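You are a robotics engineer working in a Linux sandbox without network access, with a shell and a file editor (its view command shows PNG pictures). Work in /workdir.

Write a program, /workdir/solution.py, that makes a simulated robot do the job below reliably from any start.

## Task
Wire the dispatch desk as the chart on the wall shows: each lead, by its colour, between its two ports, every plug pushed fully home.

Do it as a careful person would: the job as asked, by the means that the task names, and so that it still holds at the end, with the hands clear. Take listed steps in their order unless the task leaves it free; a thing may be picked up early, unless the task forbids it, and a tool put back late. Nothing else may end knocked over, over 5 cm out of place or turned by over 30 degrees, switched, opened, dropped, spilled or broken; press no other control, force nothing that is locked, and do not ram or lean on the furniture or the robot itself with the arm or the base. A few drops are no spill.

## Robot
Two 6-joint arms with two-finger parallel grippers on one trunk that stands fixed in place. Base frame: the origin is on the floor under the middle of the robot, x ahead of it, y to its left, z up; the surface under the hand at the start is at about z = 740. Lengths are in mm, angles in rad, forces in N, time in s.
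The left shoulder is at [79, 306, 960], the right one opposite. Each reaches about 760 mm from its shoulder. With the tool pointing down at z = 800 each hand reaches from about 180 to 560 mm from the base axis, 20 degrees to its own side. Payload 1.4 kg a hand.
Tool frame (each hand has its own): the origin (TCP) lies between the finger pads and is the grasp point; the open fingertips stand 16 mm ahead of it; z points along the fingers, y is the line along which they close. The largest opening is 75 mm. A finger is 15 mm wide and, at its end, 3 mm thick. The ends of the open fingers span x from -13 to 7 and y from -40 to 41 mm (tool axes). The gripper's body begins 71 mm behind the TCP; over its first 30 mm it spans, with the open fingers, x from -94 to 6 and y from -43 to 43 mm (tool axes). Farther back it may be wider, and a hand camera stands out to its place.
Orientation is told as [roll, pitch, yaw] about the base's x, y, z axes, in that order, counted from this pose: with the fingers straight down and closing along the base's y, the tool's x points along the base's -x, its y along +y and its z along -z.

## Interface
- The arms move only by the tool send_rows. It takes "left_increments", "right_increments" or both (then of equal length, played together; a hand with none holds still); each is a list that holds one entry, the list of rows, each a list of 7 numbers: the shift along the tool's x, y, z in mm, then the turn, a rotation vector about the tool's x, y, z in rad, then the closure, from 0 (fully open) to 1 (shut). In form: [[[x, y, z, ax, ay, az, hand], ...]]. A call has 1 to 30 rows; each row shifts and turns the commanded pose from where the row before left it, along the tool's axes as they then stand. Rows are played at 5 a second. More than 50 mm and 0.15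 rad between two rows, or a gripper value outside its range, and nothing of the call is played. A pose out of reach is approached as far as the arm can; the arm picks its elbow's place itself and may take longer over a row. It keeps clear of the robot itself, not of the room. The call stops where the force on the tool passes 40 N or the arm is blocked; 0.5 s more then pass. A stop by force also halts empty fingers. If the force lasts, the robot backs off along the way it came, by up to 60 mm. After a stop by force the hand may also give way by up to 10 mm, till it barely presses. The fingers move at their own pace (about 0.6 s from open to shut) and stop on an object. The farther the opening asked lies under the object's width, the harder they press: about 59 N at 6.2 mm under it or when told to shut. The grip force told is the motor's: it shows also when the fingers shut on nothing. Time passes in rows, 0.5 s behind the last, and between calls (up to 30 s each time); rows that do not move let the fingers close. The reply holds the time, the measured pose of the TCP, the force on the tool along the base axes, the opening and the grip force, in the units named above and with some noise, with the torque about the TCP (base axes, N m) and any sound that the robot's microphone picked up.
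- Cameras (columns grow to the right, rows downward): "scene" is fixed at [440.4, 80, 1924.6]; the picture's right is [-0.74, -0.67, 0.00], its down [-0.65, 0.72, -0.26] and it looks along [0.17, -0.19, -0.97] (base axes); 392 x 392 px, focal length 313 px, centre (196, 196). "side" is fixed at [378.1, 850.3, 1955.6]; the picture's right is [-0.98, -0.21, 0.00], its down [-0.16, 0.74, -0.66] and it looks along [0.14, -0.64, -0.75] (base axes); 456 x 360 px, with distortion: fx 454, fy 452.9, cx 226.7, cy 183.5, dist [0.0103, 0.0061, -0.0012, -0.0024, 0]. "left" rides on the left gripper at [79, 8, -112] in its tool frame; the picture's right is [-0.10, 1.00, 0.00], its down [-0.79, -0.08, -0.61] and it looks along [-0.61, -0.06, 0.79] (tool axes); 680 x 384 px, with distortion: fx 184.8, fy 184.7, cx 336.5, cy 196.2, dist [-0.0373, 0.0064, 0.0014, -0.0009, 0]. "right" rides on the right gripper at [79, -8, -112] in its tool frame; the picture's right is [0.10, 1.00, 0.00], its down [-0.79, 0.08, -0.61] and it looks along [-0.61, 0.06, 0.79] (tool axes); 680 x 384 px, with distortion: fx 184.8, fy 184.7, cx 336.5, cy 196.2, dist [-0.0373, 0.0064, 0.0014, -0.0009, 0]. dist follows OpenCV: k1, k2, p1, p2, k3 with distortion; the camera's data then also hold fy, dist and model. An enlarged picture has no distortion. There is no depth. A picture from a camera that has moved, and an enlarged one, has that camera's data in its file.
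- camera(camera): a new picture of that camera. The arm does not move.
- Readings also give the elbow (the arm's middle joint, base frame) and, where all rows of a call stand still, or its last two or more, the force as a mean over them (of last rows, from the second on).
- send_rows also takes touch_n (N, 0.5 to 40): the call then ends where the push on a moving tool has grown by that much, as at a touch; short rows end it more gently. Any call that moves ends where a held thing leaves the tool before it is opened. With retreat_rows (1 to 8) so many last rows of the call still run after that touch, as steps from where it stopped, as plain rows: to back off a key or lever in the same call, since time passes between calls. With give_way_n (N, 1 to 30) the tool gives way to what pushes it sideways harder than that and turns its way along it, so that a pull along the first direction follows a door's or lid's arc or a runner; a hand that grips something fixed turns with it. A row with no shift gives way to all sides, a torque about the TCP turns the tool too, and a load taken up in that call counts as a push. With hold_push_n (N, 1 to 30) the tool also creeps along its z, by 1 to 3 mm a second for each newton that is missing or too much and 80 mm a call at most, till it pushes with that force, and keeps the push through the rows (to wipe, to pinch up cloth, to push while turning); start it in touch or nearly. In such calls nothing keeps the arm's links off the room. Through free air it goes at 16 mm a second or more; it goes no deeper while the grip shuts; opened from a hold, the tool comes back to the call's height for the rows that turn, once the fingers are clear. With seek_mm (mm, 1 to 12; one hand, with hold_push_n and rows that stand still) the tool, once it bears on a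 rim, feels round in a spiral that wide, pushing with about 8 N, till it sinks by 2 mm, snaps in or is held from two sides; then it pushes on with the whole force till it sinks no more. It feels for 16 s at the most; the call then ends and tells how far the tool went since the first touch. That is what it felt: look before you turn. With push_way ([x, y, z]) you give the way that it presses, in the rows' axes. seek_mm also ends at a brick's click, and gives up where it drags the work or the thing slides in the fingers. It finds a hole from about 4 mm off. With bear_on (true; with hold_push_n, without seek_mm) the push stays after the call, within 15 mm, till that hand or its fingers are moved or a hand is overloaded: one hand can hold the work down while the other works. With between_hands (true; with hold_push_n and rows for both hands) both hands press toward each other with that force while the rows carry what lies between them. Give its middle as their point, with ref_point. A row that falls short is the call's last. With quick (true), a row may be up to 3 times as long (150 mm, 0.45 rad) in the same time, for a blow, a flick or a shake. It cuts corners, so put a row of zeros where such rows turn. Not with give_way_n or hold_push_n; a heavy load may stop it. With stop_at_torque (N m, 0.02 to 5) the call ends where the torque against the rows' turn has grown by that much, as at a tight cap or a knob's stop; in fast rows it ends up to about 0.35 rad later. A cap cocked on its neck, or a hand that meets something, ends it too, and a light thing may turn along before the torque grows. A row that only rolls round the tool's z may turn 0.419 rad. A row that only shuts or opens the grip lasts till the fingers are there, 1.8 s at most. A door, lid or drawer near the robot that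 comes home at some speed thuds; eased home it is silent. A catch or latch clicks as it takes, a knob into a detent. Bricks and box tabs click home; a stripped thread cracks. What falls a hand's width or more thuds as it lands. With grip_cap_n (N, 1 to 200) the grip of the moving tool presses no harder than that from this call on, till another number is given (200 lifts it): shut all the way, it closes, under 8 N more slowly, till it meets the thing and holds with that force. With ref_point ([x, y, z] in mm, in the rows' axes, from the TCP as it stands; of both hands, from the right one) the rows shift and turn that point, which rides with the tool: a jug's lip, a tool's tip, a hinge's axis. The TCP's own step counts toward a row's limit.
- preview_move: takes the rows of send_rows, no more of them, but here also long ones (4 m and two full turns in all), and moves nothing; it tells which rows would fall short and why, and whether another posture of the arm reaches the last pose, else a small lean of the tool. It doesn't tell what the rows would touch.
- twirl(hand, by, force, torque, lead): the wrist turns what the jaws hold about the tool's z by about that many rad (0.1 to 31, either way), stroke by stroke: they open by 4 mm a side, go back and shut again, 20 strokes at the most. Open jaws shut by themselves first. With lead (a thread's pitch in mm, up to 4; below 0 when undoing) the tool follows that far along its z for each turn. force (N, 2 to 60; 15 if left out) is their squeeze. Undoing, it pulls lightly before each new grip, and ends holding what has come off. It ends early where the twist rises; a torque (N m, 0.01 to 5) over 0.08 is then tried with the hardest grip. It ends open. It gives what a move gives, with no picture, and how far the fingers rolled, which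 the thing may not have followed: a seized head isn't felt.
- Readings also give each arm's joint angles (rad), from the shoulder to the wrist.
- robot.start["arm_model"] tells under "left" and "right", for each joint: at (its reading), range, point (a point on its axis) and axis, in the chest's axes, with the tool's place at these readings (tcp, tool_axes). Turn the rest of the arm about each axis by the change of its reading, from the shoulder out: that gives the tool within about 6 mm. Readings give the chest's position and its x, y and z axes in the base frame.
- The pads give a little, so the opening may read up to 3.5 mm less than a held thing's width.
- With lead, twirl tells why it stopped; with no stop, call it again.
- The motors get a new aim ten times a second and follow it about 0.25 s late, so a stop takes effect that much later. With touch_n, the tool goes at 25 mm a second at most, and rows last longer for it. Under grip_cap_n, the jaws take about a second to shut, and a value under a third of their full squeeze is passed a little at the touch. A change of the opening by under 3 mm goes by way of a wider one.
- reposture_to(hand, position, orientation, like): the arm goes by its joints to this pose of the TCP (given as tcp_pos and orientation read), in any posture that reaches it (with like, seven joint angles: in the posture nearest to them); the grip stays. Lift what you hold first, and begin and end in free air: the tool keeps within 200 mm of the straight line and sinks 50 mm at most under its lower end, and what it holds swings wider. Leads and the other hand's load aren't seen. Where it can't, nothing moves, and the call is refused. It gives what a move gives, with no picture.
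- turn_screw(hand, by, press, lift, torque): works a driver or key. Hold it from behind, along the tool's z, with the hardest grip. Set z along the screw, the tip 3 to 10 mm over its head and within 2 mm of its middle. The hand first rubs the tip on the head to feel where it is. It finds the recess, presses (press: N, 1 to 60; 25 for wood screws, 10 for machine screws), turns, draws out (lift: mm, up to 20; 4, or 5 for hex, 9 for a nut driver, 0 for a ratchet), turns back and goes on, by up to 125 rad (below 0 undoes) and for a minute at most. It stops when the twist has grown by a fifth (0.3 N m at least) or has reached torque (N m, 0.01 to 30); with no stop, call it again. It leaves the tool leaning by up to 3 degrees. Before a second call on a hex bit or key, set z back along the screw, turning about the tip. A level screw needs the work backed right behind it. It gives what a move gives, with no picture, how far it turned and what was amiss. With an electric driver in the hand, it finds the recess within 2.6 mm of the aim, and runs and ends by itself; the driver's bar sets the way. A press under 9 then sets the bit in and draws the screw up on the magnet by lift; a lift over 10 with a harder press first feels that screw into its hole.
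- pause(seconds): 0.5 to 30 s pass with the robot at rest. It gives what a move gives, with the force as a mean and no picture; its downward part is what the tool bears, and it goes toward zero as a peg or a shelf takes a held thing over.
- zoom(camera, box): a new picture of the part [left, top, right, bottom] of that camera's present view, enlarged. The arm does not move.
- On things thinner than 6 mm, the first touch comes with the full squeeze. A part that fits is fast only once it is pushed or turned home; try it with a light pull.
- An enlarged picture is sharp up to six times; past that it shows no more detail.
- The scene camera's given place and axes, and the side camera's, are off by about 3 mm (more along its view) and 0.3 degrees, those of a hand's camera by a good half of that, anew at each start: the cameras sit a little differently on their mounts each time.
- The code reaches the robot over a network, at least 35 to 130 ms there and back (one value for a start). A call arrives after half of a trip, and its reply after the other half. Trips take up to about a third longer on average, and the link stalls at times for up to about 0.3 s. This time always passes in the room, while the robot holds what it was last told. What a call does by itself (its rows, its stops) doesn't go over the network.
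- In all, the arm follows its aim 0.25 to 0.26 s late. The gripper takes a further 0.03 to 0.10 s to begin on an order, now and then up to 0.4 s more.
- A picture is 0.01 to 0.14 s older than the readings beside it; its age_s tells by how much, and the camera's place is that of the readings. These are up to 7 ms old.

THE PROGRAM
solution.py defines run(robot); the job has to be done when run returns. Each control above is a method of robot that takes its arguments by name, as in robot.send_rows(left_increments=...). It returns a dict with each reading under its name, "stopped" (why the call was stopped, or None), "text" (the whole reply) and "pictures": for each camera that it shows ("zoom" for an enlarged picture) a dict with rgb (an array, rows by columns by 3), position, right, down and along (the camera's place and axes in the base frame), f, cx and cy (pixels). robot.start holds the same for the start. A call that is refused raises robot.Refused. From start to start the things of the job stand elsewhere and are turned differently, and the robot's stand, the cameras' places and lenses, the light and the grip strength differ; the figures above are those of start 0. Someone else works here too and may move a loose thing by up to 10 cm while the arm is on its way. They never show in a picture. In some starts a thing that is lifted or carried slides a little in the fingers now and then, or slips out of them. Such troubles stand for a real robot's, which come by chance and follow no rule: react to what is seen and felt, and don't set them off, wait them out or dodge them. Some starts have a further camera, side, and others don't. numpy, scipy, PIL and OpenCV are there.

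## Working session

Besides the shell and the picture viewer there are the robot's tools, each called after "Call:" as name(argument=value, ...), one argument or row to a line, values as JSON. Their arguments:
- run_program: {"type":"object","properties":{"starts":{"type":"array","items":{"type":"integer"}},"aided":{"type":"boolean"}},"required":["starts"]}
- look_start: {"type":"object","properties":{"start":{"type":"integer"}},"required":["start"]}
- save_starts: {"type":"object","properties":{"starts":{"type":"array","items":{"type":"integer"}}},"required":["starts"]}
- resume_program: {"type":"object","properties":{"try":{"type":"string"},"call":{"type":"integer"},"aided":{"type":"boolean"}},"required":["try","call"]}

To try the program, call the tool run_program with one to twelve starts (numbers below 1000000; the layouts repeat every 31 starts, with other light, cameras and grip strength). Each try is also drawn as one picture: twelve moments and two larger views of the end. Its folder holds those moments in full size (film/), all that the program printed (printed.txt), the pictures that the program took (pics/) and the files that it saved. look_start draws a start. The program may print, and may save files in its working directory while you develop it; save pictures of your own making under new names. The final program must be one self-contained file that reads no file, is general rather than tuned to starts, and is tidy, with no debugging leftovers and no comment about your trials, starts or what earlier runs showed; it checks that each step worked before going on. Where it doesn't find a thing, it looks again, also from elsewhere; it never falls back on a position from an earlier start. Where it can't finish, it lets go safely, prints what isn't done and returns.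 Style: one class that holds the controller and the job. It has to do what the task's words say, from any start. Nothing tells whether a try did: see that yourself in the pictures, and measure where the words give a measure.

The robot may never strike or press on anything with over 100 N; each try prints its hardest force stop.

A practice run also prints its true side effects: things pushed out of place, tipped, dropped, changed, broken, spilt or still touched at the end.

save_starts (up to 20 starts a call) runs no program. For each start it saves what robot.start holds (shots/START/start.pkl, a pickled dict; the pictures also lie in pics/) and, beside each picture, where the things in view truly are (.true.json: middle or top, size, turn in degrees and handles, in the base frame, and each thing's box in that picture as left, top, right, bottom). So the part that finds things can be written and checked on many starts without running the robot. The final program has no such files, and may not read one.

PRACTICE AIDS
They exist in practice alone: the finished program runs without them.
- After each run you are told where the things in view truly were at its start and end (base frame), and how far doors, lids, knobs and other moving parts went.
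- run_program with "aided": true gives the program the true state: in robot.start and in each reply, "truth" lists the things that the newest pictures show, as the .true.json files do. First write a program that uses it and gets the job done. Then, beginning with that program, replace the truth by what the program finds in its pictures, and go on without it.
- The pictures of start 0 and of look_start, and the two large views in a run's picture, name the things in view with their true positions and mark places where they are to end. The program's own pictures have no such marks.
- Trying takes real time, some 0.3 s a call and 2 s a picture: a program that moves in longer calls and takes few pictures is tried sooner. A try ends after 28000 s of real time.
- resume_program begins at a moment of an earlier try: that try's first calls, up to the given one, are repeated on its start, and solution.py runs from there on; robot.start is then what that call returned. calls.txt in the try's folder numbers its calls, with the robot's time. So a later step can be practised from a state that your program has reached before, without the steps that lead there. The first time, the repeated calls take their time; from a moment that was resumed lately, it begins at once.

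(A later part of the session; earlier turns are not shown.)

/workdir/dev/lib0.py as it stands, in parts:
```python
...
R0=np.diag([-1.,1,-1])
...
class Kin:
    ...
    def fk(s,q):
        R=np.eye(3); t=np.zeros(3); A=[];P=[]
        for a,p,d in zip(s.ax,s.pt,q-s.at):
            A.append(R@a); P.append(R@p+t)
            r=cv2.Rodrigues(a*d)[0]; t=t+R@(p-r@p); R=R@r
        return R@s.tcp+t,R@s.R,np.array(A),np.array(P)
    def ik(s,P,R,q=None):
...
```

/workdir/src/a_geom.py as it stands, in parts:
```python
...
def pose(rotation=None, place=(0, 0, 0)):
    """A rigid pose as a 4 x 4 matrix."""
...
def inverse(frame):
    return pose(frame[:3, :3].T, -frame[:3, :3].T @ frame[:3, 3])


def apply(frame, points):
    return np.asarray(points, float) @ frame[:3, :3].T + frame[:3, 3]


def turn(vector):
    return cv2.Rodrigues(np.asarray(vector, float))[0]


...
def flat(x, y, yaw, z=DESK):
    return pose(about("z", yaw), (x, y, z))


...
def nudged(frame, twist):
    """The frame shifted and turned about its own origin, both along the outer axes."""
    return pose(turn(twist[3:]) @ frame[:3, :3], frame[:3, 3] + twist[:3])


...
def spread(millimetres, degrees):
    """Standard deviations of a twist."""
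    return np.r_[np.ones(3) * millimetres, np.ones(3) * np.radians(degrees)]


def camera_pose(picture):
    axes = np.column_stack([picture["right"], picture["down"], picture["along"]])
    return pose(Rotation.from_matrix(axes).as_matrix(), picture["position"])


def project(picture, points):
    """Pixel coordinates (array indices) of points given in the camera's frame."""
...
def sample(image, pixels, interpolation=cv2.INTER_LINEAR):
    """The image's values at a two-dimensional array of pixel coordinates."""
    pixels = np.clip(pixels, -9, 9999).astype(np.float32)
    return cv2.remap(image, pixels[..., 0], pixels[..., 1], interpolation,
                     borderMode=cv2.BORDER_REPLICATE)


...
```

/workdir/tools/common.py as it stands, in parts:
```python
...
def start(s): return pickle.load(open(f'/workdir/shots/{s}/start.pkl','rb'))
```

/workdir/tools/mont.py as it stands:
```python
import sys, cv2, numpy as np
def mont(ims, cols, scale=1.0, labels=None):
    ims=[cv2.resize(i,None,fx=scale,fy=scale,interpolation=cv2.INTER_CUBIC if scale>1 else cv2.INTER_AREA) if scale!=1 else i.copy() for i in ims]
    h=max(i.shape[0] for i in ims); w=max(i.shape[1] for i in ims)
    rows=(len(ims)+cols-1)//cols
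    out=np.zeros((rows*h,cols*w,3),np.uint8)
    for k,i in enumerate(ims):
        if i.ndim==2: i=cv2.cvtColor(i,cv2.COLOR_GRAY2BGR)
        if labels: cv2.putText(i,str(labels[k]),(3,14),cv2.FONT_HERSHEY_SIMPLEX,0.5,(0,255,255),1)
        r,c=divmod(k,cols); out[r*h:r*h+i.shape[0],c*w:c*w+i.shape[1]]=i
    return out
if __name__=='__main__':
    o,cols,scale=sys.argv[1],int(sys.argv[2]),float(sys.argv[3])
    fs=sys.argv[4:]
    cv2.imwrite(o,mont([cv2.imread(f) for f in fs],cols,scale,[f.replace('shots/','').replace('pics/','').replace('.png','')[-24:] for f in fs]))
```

Call:
run_program(
  starts=[0],
  aided=true,
)

```text
start 0: the program ran to its end; ended at 253 s after 156 calls; force stops 0; side effects: none; picture: runs/006_start0/film.png
truly, at the start (base frame, mm): white lead middle [298.0, -57.0, 743.0]; white plug middle [285.0, 87.0, 745.0], turned 5.0 degrees; white plug middle [311.0, -201.0, 745.0], turned -175.0 degrees; red lead middle [338.0, -163.0, 743.0]; red plug middle [360.0, 12.0, 746.0], turned -7.0 degrees; red plug middle [317.0, -337.0, 746.0], turned 173.0 degrees; yellow lead middle [463.0, -180.0, 743.0]; yellow plug middle [452.0, -33.0, 746.0], turned 4.0 degrees; yellow plug middle [475.0, -327.0, 746.0], turned -176.0 degrees; black lead middle [371.0, -199.0, 744.0]; black plug middle [284.0, -44.0, 746.0], turned 50.0 degrees; black plug middle [385.0, -379.0, 746.0], turned 177.0 degrees; green lead middle [430.0, -157.0, 742.0]; green plug middle [399.0, 90.0, 745.0], turned 7.0 degrees; green plug middle [460.0, -406.0, 745.0], turned -173.0 degrees; brown order box left inner wall middle [395.0, -480.0, 741.0], turned to -0.0 degrees (shut 90.0, open 0.0)
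truly, at the end (base frame, mm): white lead middle [298.0, -57.0, 743.0]; white plug middle [285.0, 87.0, 745.0], turned 5.0 degrees; white plug middle [311.0, -201.0, 745.0], turned -175.0 degrees; red lead middle [338.0, -163.0, 743.0]; red plug middle [360.0, 12.0, 746.0], turned -7.0 degrees; red plug middle [317.0, -337.0, 746.0], turned 173.0 degrees; yellow lead middle [463.0, -180.0, 743.0]; yellow plug middle [452.0, -33.0, 746.0], turned 4.0 degrees; yellow plug middle [475.0, -327.0, 746.0], turned -176.0 degrees; black lead middle [371.0, -199.0, 744.0]; black plug middle [284.0, -44.0, 746.0], turned 50.0 degrees; black plug middle [385.0, -379.0, 746.0], turned 177.0 degrees; green lead middle [430.0, -157.0, 742.0]; green plug middle [399.0, 90.0, 745.0], turned 7.0 degrees; green plug middle [460.0, -406.0, 745.0], turned -173.0 degrees; postal scale middle [585.0, -320.0, 780.0], turned -91.0 degrees
truly, parts that move: brown order box left inner wall turns from 90 (shut) to 0 (open) degrees: -0 at the start, -0 to -0 on the way, -0 at the end
-0.7, -0.4, 0.5] op 0.0 44.5 q [0.183, 0.522, 0.0, 2.225, 0.138, 2.189, 1.154]  
down[0, 0, -3] r 228.5 [409.1, -299.9, 754.0] [0.009, -0.663, -1.056] F [-1.1, 0.3, 2.0] op 0.0 44.7 q [0.183, 0.529, 0.0, 2.225, 0.129, 2.189, 1.154]  
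down[0, 0, -3] r 230.1 [409.1, -299.8, 753.9] [0.009, -0.663, -1.056] F [-2.1, 0.7, 5.3] op 0.0 44.8 q [0.183, 0.529, 0.0, 2.227, 0.129, 2.189, 1.154]  
down[0, 0, -3] r 231.7 [409.1, -299.8, 753.9] [0.009, -0.663, -1.056] F [-3.3, 1.3, 9.2] op 0.0 44.4 q [0.185, 0.529, 0.0, 2.227, 0.127, 2.19, 1.154]  
down[0, 0, -3] r 233.3 [409.1, -299.9, 753.8] [0.007, -0.667, -1.056] F [-4.8, 1.7, 11.6] op 0.0 44.5 q [0.185, 0.529, 0.0, 2.227, 0.127, 2.192, 1.154]  
down[0, 0, -3] r 234.9 [409.1, -299.9, 753.7] [0.005, -0.67, -1.053] F [-5.9, 1.2, 13.4] op 0.0 44.6 q [0.187, 0.531, 0.0, 2.227, 0.126, 2.197, 1.154]  
down[0, 0, -3] r 236.5 [409.2, -299.9, 753.7] [0.002, -0.676, -1.047] F [-7.3, 1.7, 17.8] op 0.0 44.7 q [0.19, 0.532, 0.0, 2.227, 0.124, 2.203, 1.152]  
up[0, 0, 3] r 238.1 [409.2, -299.9, 753.7] [0.002, -0.677, -1.047] F [-5.1, 1.7, 14.9] op 0.0 44.4 q [0.19, 0.532, 0.0, 2.227, 0.124, 2.203, 1.152]  
up[0, 0, 3] r 239.7 [409.2, -299.9, 753.8] [0.002, -0.677, -1.047] F [-5.6, 2.8, 11.5] op 0.0 44.2 q [0.19, 0.532, 0.0, 2.227, 0.124, 2.204, 1.152]  
up[0, 0, 3] r 241.3 [409.2, -299.9, 753.9] [0.002, -0.677, -1.047] F [-3.1, 1.6, 8.7] op 0.0 44.4 q [0.19, 0.532, 0.0, 2.227, 0.124, 2.204, 1.152]  
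up[0, 0, 3] r 242.9 [409.1, -299.8, 754.0] [0.002, -0.677, -1.047] F [-1.5, 1.6, 5.2] op 0.0 44.4 q [0.19, 0.531, 0.0, 2.227, 0.124, 2.203, 1.152]  
up[0, 0, 3] r 244.5 [409.1, -299.8, 754.0] [0.002, -0.676, -1.047] F [-1.6, 1.5, 2.3] op 0.0 44.6 q [0.19, 0.531, 0.0, 2.227, 0.126, 2.203, 1.152]  
up[0, 0, 3] r 246.1 [409.1, -300.0, 754.1] [0.005, -0.668, -1.051] F [-0.5, 1.0, 0.9] op 0.0 44.7 q [0.187, 0.529, 0.0, 2.227, 0.126, 2.196, 1.152]  
up[0, 0, 3] r 247.8 [408.6, -301.1, 756.1] [0.004, -0.668, -1.054] F [0.2, 0.5, -0.7] op 0.0 44.5 q [0.183, 0.522, 0.0, 2.227, 0.134, 2.196, 1.152]  
up[0, 0, 3] r 249.3 [408.3, -301.4, 758.7] [0.002, -0.669, -1.052] F [0.1, -0.1, -0.2] op 0.0 44.3 q [0.183, 0.513, 0.0, 2.227, 0.145, 2.196, 1.152]  
up[0, 0, 3] r 251.0 [406.7, -301.5, 760.4] [-0.004, -0.667, -1.049] F [-0.2, 0.4, -0.2] op 0.0 44.1 q [0.183, 0.506, 0.0, 2.227, 0.157, 2.196, 1.152]  
up[0, 0, 3] r 252.6 [406.6, -301.7, 763.7] [-0.004, -0.667, -1.051] F [0.7, -0.3, 0.0] op 0.0 44.3 q [0.182, 0.494, 0.0, 2.227, 0.168, 2.196, 1.152]
```

```bash
cd /workdir; cat > tools/t9.py <<'E'
from common import *
exec(open('src/a_geom.py').read()); exec(open('dev/lib0.py').read())
log,pics=pickle.load(open('runs/006_start0/log.pkl','rb'))
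s0=start(0); K=Kin(s0['arm_model']['right'],np.array([0,0,960.]))
rd=lambda st: pose(Rot.from_euler('xyz',st['right_orientation']).as_matrix()@R0,st['right_tcp_pos'])
C=rd(s0); np.set_printoptions(precision=1,suppress=True,linewidth=200,formatter={'float':lambda x:'%5.1f'%x})
out=[]
for n,(tag,rs,st) in enumerate(log):
    for r in rs: C=C@pose(turn(r[3:6]),r[:3])
    q=np.array(st['right_joint angles'])[[0,1,3,4,5,6]]; T=rd(st)
    q1=K.ik(T[:3,3],T[:3,:3],q); qc=K.ik(C[:3,3],C[:3,:3],q)
    t,R,A,P=K.fk(q); J=np.r_[np.cross(A,t-P).T/1000,A.T]; F=np.r_[st['right_wrist_force'],st['right_torque']]
    out.append((tag,q1,qc,-J.T@F))
    if tag!='free' and not tag.startswith('back') or n<16: print(tag[:5].ljust(5),T[:3,3],F[:3],(qc-q1)*1000,-J.T@F*10,st['stopped'] or '')
pickle.dump(out,open('dev/stiff.pkl','wb'))
E
python3 tools/t9.py; grep touch runs/006_start0/printed.txt
```

```text
goto[ [478.1 -403.8 861.8] [ -2.4   1.5  -0.4] [ -4.8   8.9  -9.7  -2.7  -2.8  -7.8] [ -3.7  -4.1  -7.8  -6.1   1.8  -0.8] 
goto[ [496.5 -328.3 859.9] [ -1.1   0.0  -0.9] [ -1.5   8.6  -9.0   5.1   3.4   4.5] [ -0.1  -4.8  -4.7  -2.2  -0.2   0.4] 
goto[ [443.5 -379.0 797.2] [  0.9  -0.8   0.3] [ -0.5  -0.9  -6.3   4.7   2.7  -1.5] [  2.3   2.7   4.0   2.2  -0.9   0.5] 
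goto[ [370.7 -200.9 800.8] [  0.6   0.0  -1.6] [ -0.4  -5.9   6.4  -9.7   7.8   1.6] [  0.5  -3.4   0.2   2.7  -0.2   0.1] 
grip  [369.9 -201.7 800.5] [  0.8  -0.1  -0.4] [ -2.1   0.3  -4.1  -1.2   0.5  -1.1] [  1.0   0.1   2.4   2.1  -0.7   0.1] 
goto[ [440.9  -5.7 792.6] [ -1.0  -1.8   1.3] [ -0.1   5.9  -0.9  -8.2   4.8   5.4] [  3.6   2.9  -3.3  -3.0  -1.5   0.8] 
free  [438.8  -4.2 793.3] [  0.7  -0.6   0.1] [  1.2  -1.3   5.9  -4.8   0.9   3.2] [  3.8   0.5   0.5   0.1  -1.1   0.7] 
free  [438.0  -4.2 793.0] [ -0.3  -0.6   0.7] [  3.1   5.3   0.2  -3.5   1.0   0.7] [  1.4   2.1  -0.4  -0.9  -0.7   0.3] 
free  [438.6  -2.7 792.9] [ -0.6  -0.3   0.1] [  3.8   4.7  -1.2  -3.9   4.4  -0.0] [ -0.7  -0.7  -2.2  -1.5   0.1   0.3] 
free  [446.5  -4.5 785.5] [  0.6  -0.5   0.2] [  3.5   8.1  -1.4  -2.8   4.2  -3.8] [  3.9   0.8   0.6   0.1  -1.3   0.2] 
free  [446.3  -4.7 783.8] [ -0.8  -1.0   0.3] [  4.9   5.8  -3.5  -0.8  10.0  -1.2] [  1.6  -0.5  -3.5  -2.1  -0.4  -0.0] 
free  [443.8  -1.3 780.2] [  0.6  -0.9   0.1] [  0.3   5.2   6.3  -9.2   1.3  -3.3] [  4.8  -0.4  -1.0  -0.8  -1.2   0.7] 
free  [444.6  -3.8 778.7] [ -1.0   0.3  -0.6] [ -3.4  -4.1   3.1  -3.8  -5.3  -2.1] [ -4.1  -3.7  -3.6  -1.6   1.2   0.0] 
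free  [445.4  -5.2 778.8] [ -0.8  -0.1   0.2] [ -2.4   1.7  -0.4  -4.6  -0.2  -6.7] [ -1.7  -0.4  -2.0  -1.3   0.3  -0.1] 
free  [444.9  -4.1 781.5] [ -0.1  -0.9  -0.4] [  3.2   3.9  -6.0   1.0   6.1  -5.1] [  3.4  -2.8  -3.5  -1.6  -1.0   0.1] 
free  [447.4  -3.7 778.3] [  1.3   1.0  -0.7] [  0.3  -4.8  -4.8   1.7   2.1  -1.7] [  0.4  -0.1   4.3   2.8   0.4  -0.8] 
goto[ [488.3  -4.3 795.0] [ -1.0   0.3   0.4] [ -2.9   8.6 -10.3   2.8  -4.3   0.6] [ -4.1   1.1  -0.7  -0.9   0.7  -0.0] 
goto[ [489.0  -4.6 789.2] [ -2.1  -1.2   0.7] [ -5.7   8.7 -14.7   6.9  -7.9  -0.9] [ -0.9  -0.4  -6.0  -4.4  -0.2   0.2] 
push[ [494.7  -4.1 790.0] [ -1.1  -1.1   0.4] [ -3.7   9.3 -15.2  14.5  -6.2  -2.6] [  1.9  -0.7  -4.3  -3.1  -0.8   0.1] 
push[ [498.7  -3.9 789.8] [ -0.6  -1.4   0.8] [ -4.0   7.8 -12.5  11.8  -6.4  -1.9] [  5.0   2.1  -1.8  -1.9  -2.4   0.2] 
push[ [503.2  -2.9 790.3] [ -1.1  -0.7  -0.4] [ -5.4   5.4  -5.8   7.3  -8.7  -4.7] [  0.0  -3.8  -5.3  -2.8  -0.1   0.0] 
push[ [506.6  -2.8 789.6] [ -0.7  -0.6  -0.9] [ -6.8   4.7  -7.2   7.7 -11.1  -6.4] [  0.7  -6.2  -6.0  -2.9  -0.1   0.3] 
push[ [509.2  -3.9 789.9] [ -2.8  -1.7  -0.3] [ -6.1   9.1 -11.8   3.3  -8.5  -4.5] [ -0.5  -6.3 -11.2  -6.7  -0.3   0.4] 
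push[ [509.1  -4.0 790.0] [ -4.2  -2.1   2.2] [-10.2  13.1 -12.9 -14.1  -7.7  -5.4] [ -2.4   5.2  -7.1  -6.7  -1.3   0.3] 
push[ [509.0  -4.2 790.1] [ -5.4  -1.7   2.5] [-13.2  18.2 -16.5 -28.7  -3.0  -3.6] [ -8.2   6.3  -7.7  -7.2   0.4   0.2] 
push[ [508.8  -4.4 790.3] [ -8.2  -1.9   3.3] [-16.4  21.6 -16.0 -48.3   1.2  -1.8] [-15.5   7.0 -12.5 -11.5   1.8   0.2] 
push[ [508.7  -4.7 790.6] [ -7.7  -2.7   4.1] [-20.1  26.0 -18.6 -64.0   2.4  -1.3] [ -9.9  11.6  -9.6 -10.6  -0.3  -0.1] 
push[ [508.6  -4.9 790.9] [-10.2  -2.8   5.2] [-23.6  29.6 -19.8 -80.9   4.3  -3.0] [-17.2  14.3 -12.5 -14.1   1.3   0.1] 
push[ [508.4  -5.1 791.1] [-10.8  -2.5   6.1] [-26.5  33.5 -22.2 -96.6   8.6  -3.8] [-20.0  18.6 -10.4 -14.2   1.7  -0.2] 
push[ [508.2  -5.3 791.3] [-12.2  -3.3   7.3] [-29.8  35.4 -20.9 -116.1  11.3  -5.4] [-20.2  21.8 -12.2 -17.7   1.0   0.2] 
push[ [508.0  -5.5 791.6] [-13.4  -2.9   7.4] [-33.0  38.3 -22.0 -132.7  14.2  -6.2] [-25.5  22.0 -13.2 -18.7   2.6  -0.3] 
push[ [507.5  -5.7 791.9] [-14.0  -3.8   8.1] [-35.7  39.6 -19.3 -154.5  20.1  -7.1] [-23.3  24.6 -13.6 -20.5   1.5   0.1] 
push[ [507.3  -5.9 792.3] [-14.8  -3.6   8.7] [-38.4  41.0 -17.7 -173.5  24.8  -7.2] [-26.6  27.4 -12.6 -21.1   2.2  -0.0] 
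push[ [507.4  -6.3 792.5] [-16.5  -3.9   9.2] [-41.2  43.9 -21.2 -185.7  26.5  -8.4] [-29.9  27.4 -16.0 -24.9   3.6  -0.3] 
rot   [507.1  -6.4 792.9] [-15.0  -3.1   9.5] [-36.3  45.0 -21.0 -188.0  45.4  -3.6] [-29.5  31.1 -10.2 -21.8   3.7  -0.2] 
rot   [506.9  -6.5 793.1] [-14.7  -3.4   9.2] [-35.1  44.1 -19.3 -190.4  52.3   1.0] [-27.7  29.7 -10.6 -22.2   3.5   0.1] 
rot   [506.9  -6.6 793.0] [-13.2  -1.6  10.3] [-39.9  36.8  -4.6 -205.3  33.7  -3.4] [-31.1  39.4  -0.1 -15.9   3.1  -0.5] 
rot   [507.0  -6.6 792.6] [-13.4  -1.7  10.5] [-40.6  40.9 -13.6 -195.2  30.8   2.5] [-30.9  39.5  -0.9 -16.3   2.5  -0.2] 
rot   [507.0  -6.3 792.3] [-14.2  -0.9  10.1] [-43.1  39.7 -11.4 -197.4  20.8  -6.3] [-36.2  36.8  -3.1 -17.0   4.5  -1.2] 
rot   [506.9  -5.6 791.8] [-15.0  -1.8  10.0] [-41.5  37.8  -6.8 -201.3  28.3  -6.5] [-34.7  35.0  -6.6 -18.8   3.9  -0.7] 
rot   [506.8  -5.4 791.9] [-16.1  -4.0   9.5] [-36.9  44.7 -21.5 -185.7  47.0  -2.0] [-28.4  28.3 -15.6 -24.9   3.7  -0.2] 
rot   [507.0  -5.6 791.9] [-14.5  -4.5   8.5] [-36.5  47.3 -28.9 -177.5  47.6  -4.3] [-21.5  25.3 -14.7 -22.7   1.6  -0.1] 
rot   [506.4  -6.0 792.4] [-15.4  -2.6   9.5] [-38.0  43.7 -22.7 -185.0  42.1  -3.0] [-32.6  30.6 -10.8 -22.7   4.4  -0.4] 
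rot   [505.9  -5.9 793.4] [-14.9  -3.0   8.7] [-37.8  40.2 -14.3 -193.7  44.8   0.5] [-29.4  26.7 -12.3 -23.3   4.0  -0.3] 
rot   [506.1  -5.8 793.0] [-13.3  -2.0  10.0] [-36.3  36.8  -4.2 -205.4  49.5  -4.2] [-29.3  37.2  -2.1 -17.1   4.0  -0.8] 
rot   [506.6  -6.0 792.3] [-12.6  -2.2   9.2] [-36.8  38.3  -7.1 -202.9  45.9  -4.3] [-26.4  33.4  -3.6 -16.3   3.3  -0.7] 
rot   [507.0  -6.0 791.7] [-13.7  -2.2  10.4] [-36.7  39.7  -8.9 -201.8  45.9  -4.6] [-29.2  39.7  -1.4 -15.5   2.7  -1.2] 
rot   [507.7  -5.9 790.9] [-15.0  -2.2  12.1] [-38.4  42.9 -17.2 -191.5  39.1  -5.6] [-33.3  46.1  -0.3 -16.5   3.2  -0.9] 
rot   [507.6  -5.9 791.0] [-15.8  -3.3   8.2] [-40.1  51.3 -40.5 -163.5  33.9  -0.6] [-30.3  23.1 -17.0 -23.0   2.8  -0.4] 
rot   [507.0  -5.9 792.0] [-16.9  -2.7   8.3] [-40.8  41.7 -18.1 -188.5  32.7  -2.1] [-36.4  22.4 -18.3 -25.5   5.4  -0.5] 
rot   [507.0  -5.6 791.9] [-15.3  -3.0   8.8] [-42.1  38.4 -11.8 -193.0  31.5   7.7] [-30.9  27.0 -13.1 -22.3   3.3   0.2] 
rot   [507.1  -5.3 791.6] [-13.2  -1.5  10.2] [-41.7  36.7  -8.9 -194.9  33.0   4.4] [-31.7  38.7  -0.7 -15.5   3.4  -0.2] 
rot   [507.1  -5.3 791.6] [-15.0  -2.8   9.2] [-40.2  39.7 -15.1 -189.9  35.3  -8.7] [-30.5  30.2 -10.3 -20.7   3.4  -0.5] 
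rot   [507.1  -5.8 791.6] [-15.4  -3.6   9.9] [-38.5  39.7 -14.6 -191.9  38.6  -9.2] [-28.1  32.1 -11.1 -22.6   2.4  -0.0] 
rot   [506.9  -5.9 791.7] [-14.5  -2.3  10.4] [-38.3  38.3 -11.0 -197.0  39.3 -11.3] [-30.9  37.4  -4.6 -18.8   3.5  -1.2] 
rot   [506.9  -6.4 791.7] [-14.3  -3.5   9.0] [-37.8  40.6 -16.1 -193.2  38.3 -14.1] [-24.7  29.5 -10.3 -20.7   1.9  -0.9] 
rot   [506.9  -6.4 791.6] [-13.6  -2.0   8.9] [-39.2  40.0 -15.7 -191.8  36.8   1.5] [-29.9  30.3  -7.1 -18.3   3.1  -0.5] 
rot   [507.0  -6.0 791.4] [-13.7  -1.1  10.6] [-40.5  40.2 -17.6 -187.5  35.4   8.0] [-34.2  39.6  -0.9 -16.4   3.4  -0.7] 
lat[0 [507.0  -5.5 791.5] [-15.7  -5.2   9.3] [-35.4  47.4 -32.4 -181.4  36.0   5.4] [-21.8  27.1 -16.5 -25.7   1.1   0.3] 
lat[0 [506.3  -5.5 791.7] [-15.4  -4.7   9.4] [-31.4  50.7 -37.6 -189.2  34.1   4.2] [-23.8  28.3 -14.5 -25.0   2.1   0.5] 
lat[  [506.4  -5.8 791.7] [-13.4  -2.4  10.2] [-36.8  40.1 -15.3 -202.7  31.1  -0.6] [-27.7  37.2  -3.1 -17.8   3.0  -0.7] 
lat[  [506.8  -6.2 791.5] [-14.6  -1.8  10.1] [-42.2  39.3 -15.2 -191.9  28.7   2.8] [-33.9  35.6  -5.4 -18.8   3.3  -0.4] 
lat[  [506.9  -6.2 791.1] [-12.8  -0.6  10.1] [-46.6  37.5 -13.3 -183.8  30.8  -1.1] [-33.6  39.2   1.3 -13.6   3.0  -1.0] 
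lat[  [507.0  -6.1 790.7] [-13.4  -0.3   9.2] [-49.8  36.0 -11.8 -175.0  37.9  -3.6] [-37.2  33.6  -2.9 -15.0   4.6  -0.6] 
lat[0 [506.9  -5.7 790.8] [-15.9  -2.6   8.0] [-44.1  43.2 -25.7 -169.9  41.7  -1.0] [-33.6  22.2 -16.8 -23.3   4.7  -0.9] 
lat[0 [507.0  -5.6 791.3] [-15.1  -3.4   8.6] [-37.6  45.8 -27.9 -177.8  45.5   0.7] [-27.9  26.2 -13.8 -22.2   3.1  -0.5] 
lat[0 [507.0  -5.7 791.4] [-14.7  -3.5   7.9] [-37.1  36.9 -26.9 -169.8  45.7   1.1] [-26.5  22.3 -15.8 -22.8   3.1  -0.2] 
lat[0 [506.9  -5.7 791.6] [-13.0  -1.8   6.3] [-37.0  28.2 -25.7 -162.4  45.4   0.3] [-29.3  17.2 -13.8 -19.0   4.4  -0.5] 
lat[  [507.0  -5.7 791.4] [-14.6  -3.3   7.1] [-37.2  36.7 -26.4 -170.3  45.3   0.1] [-27.2  19.1 -16.9 -22.2   3.5  -0.3] 
lat[  [507.0  -5.7 791.3] [-15.4  -3.5   8.8] [-37.5  45.9 -28.0 -178.0  45.1  -0.2] [-28.5  26.9 -13.9 -22.7   3.2  -0.5] 
lat[  [507.0  -5.7 791.2] [-17.5  -5.4  11.7] [-38.1  53.6 -26.6 -189.0  44.0  -0.4] [-26.0  38.5 -12.8 -26.1   1.1  -0.2] 
lat[  [507.0  -5.6 791.1] [-19.7  -5.9  13.4] [-38.6  62.9 -28.3 -196.7  43.7  -0.8] [-30.2  44.3 -13.7 -29.3   2.2  -0.4] 
lat[0 [507.0  -5.7 791.2] [-17.9  -4.6  11.5] [-38.1  53.6 -26.6 -189.0  44.0  -0.4] [-30.7  37.3 -13.4 -26.4   2.8  -0.6] 
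lat[0 [507.0  -5.7 791.4] [-15.5  -3.4   9.4] [-38.4  43.3 -22.2 -184.1  42.2  -0.9] [-29.1  29.4 -12.7 -22.9   3.0  -0.5] 
touch [484.3  -6.3 781.8] [  0.9   0.6   0.0] [-34.0  66.8 -142.5  50.0 -17.0 -34.3] [  0.0   1.9   3.8   2.4   0.2  -0.2] stopped in row 2 (right hand): the force on the tool changed by as much as was asked; the commanded pose now lies on the row's line, as far along as the tool got
still [484.2  -6.4 781.7] [  0.2   0.0   0.7] [-33.5  66.3 -141.1  47.5 -15.7 -34.6] [  0.7   3.5   2.4   0.7  -0.6   0.1] 
goto[ [411.5 -297.7 791.1] [  1.7  -0.6   0.1] [-11.1  60.8 -120.1  42.7  -6.6  -5.8] [  2.5   3.3   7.0   4.0  -1.2  -1.0] 
goto[ [409.7 -299.5 767.5] [  0.6   0.1   0.4] [-11.1  65.4 -125.9  47.8  -4.9 -10.6] [ -0.4   1.8   2.7   0.9   0.2   0.1] 
down[ [409.0 -299.3 764.8] [  0.3  -0.9   0.2] [-12.1  67.1 -128.6  48.1  -5.2 -11.8] [  3.0   0.6   0.7   0.1  -1.5   0.3] 
down[ [409.1 -299.6 762.0] [ -0.1   0.9   0.2] [-11.1  66.8 -128.7  49.1  -4.9 -10.6] [ -3.1   0.6   0.5   0.0   1.4  -0.1] 
down[ [408.6 -299.9 758.8] [  0.0   0.0   0.4] [-10.7  65.7 -129.3  48.9  -5.7 -11.5] [  0.2   1.3   0.8   0.2  -0.1  -0.2] 
down[ [408.4 -299.8 755.7] [ -0.7  -0.4   0.5] [-10.9  64.4 -128.7  48.1  -5.1 -10.9] [  1.4  -0.2  -2.6  -1.8  -0.4   0.4] 
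down[ [409.1 -299.9 754.0] [ -1.1   0.3   2.0] [-10.1  67.8 -129.2  49.3  -4.7  -9.4] [ -1.2   4.1  -0.9  -1.8  -0.8   0.6] 
down[ [409.1 -299.8 753.9] [ -2.1   0.7   5.3] [-10.4  76.7 -128.1  39.2  -4.7  -9.8] [ -2.4  12.9   1.4  -2.4  -1.3   0.6] 
down[ [409.1 -299.8 753.9] [ -3.3   1.3   9.2] [-10.3  86.0 -127.3  29.1  -4.7  -9.7] [ -4.7  23.5   4.4  -3.0  -2.3   0.9] 
down[ [409.1 -299.9 753.8] [ -4.8   1.7  11.6] [-12.2  93.7 -125.9  18.3  -9.7 -12.1] [ -5.6  28.1   2.6  -5.5  -3.1   1.1] 
down[ [409.1 -299.9 753.7] [ -5.9   1.2  13.4] [-13.7 102.3 -125.7   9.9 -12.8 -10.7] [ -3.5  31.9   1.3  -7.0  -4.7   1.1] 
down[ [409.2 -299.9 753.7] [ -7.3   1.7  17.8] [-16.4 111.0 -126.7   4.2 -18.7  -7.0] [ -5.0  43.4   4.0  -8.1  -6.7   1.3] 
up[0, [409.2 -299.9 753.7] [ -5.1   1.7  14.9] [-17.0 101.3 -127.4  14.6 -19.8  -7.4] [ -5.5  38.7   8.1  -4.3  -5.3   0.9] 
up[0, [409.2 -299.9 753.8] [ -5.6   2.8  11.5] [-17.2  92.2 -127.9  24.1 -19.8  -7.6] [ -9.3  27.1   0.4  -6.4  -1.4   0.8] 
up[0, [409.2 -299.9 753.9] [ -3.1   1.6   8.7] [-17.3  83.1 -128.4  33.6 -19.9  -7.7] [ -5.2  22.5   4.6  -2.6  -2.1   0.4] 
up[0, [409.1 -299.8 754.0] [ -1.5   1.6   5.2] [-17.8  74.3 -129.5  43.1 -20.0  -8.4] [ -5.3  14.3   4.7  -0.6  -0.7   0.1] 
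up[0, [409.1 -299.8 754.0] [ -1.6   1.5   2.3] [-17.5  65.1 -130.0  52.6 -19.0  -8.3] [ -5.2   4.7  -1.3  -2.1   0.7   0.4] 
up[0, [409.1 -300.0 754.1] [ -0.5   1.0   0.9] [-13.1  57.7 -130.0  59.6 -10.4  -8.2] [ -3.1   2.6   0.7  -0.0   0.8  -0.5] 
up[0, [408.6 -301.1 756.1] [  0.2   0.5  -0.7] [-10.5  56.0 -131.5  61.5 -10.9  -9.3] [ -1.7  -1.8  -0.2   0.3   1.2  -0.1] 
up[0, [408.3 -301.4 758.7] [  0.1  -0.1  -0.2] [-10.4  55.9 -132.6  62.3 -12.1  -7.9] [  0.1  -0.4   0.0   0.2  -0.6   0.2] 
up[0, [406.7 -301.5 760.4] [ -0.2   0.4  -0.2] [-11.0  54.1 -134.5  59.9 -12.1  -9.5] [ -1.5  -0.6  -0.6  -0.1   0.7  -0.1] 
up[0, [406.6 -301.7 763.7] [  0.7  -0.3   0.0] [-10.7  56.0 -134.0  56.4 -12.5 -11.5] [  1.1   1.6   3.1   1.8  -0.7  -0.5] 
touch[30, 0, 0] r 212.7 [484.3, -6.3, 781.8] [-0.005, -0.649, 0.0] F [0.9, 0.6, 0.0] op 0.0 44.5 q [0.688, 0.824, 0.0, 1.55, 0.241, 1.967, 0.579] stopped in row 2 (right hand): the force on the tool changed by as much as was asked; the commanded pose now lies on the row's line, as far along as the tool got ["stopped in row 2 (right hand): the force on the tool changed by as much as was asked; the commanded pose now lies on the row's line, as far along as the tool got"]
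```

```bash
cd /workdir
cat > tools/t10.py <<'E'
from common import *
exec(open('src/a_geom.py').read()); exec(open('dev/lib0.py').read())
log,pics=pickle.load(open('runs/006_start0/log.pkl','rb'))
log5=pickle.load(open('runs/005_start0/log.pkl','rb'))
K=Kin(start(0)['arm_model']['right'],np.array([0,0,960.]))
kin=np.array([-0.36,-3.11,0.84,-3.39,-2.13,2.96,0,0.19,0.29,0.36,0.04,0,1.32,-2,0.74,-0.02,-0.08,0.09])
def truecam(st,p):
    q=np.array(st['right_joint angles'])[[0,1,3,4,5,6]]; c=camera_pose(p)
    t,R,A,P=K.fk(q); J=np.r_[np.cross(A,c[:3,3]-P).T,A.T]
    ms=[((P[1]+P[2])/2,1.2,1),((P[2]+P[3])/2,0.9,2),(P[4],0.5,3),(t+R@[-40,0,-110],1.0,5)]
    tau=np.array([sum(m*9.81e-3*np.cross(x-P[j],[0,0,-1])@A[j] for x,m,l in ms if l>=j) for j in range(6)])
    Rt=np.zeros((6,6)); Rt[:3,:3]=R; Rt[3:,3:]=R
    return nudged(c,np.c_[J*np.radians(1),J*tau*np.radians(1),Rt*spread(1,1)]@kin)
if __name__=='__main__':
  ims=[]
  for (c,st,p),yaw,top in zip(pics,(-173,-176,177,-175),(749,751,746,749)):
    C=truecam(st,p); P=flat(c[0],c[1],yaw+90,top); print(apply(inverse(P),C[:3,3]))
    i,j=np.meshgrid(np.arange(840),np.arange(360)); X=np.stack([(i-420)/12,(180-j)/12,0*i],-1)
    im=sample(p['rgb'],project(p,apply(inverse(C)@P,X)),cv2.INTER_CUBIC)[:,:,::-1].copy()
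    for k in range(0,840,60): im[:8,k]=0
    ims.append(im)
  for f,b in (('runs/004_start0/pics/078_zoom.png',(0,30,280,150)),('runs/004_start0/pics/078_zoom.png',(190,50,400,140)),('runs/004_start0/pics/085_zoom.png',(90,25,300,115)),('runs/003_start0/pics/005_zoom.png',(200,35,410,125))):
    ims.append(cv2.resize(cv2.imread(f)[b[1]:b[3],b[0]:b[2]][::-1,::-1],(840,360),interpolation=cv2.INTER_CUBIC))
  cv2.imwrite('view/a.png',mont(ims,2,1))
E
python3 tools/t10.py
```

```text
[ -5.99 -61.45 216.68]
[  2.23 -59.12 212.27]
[  3.82 -21.8  156.91]
[  1.54 -21.07 160.25]
```

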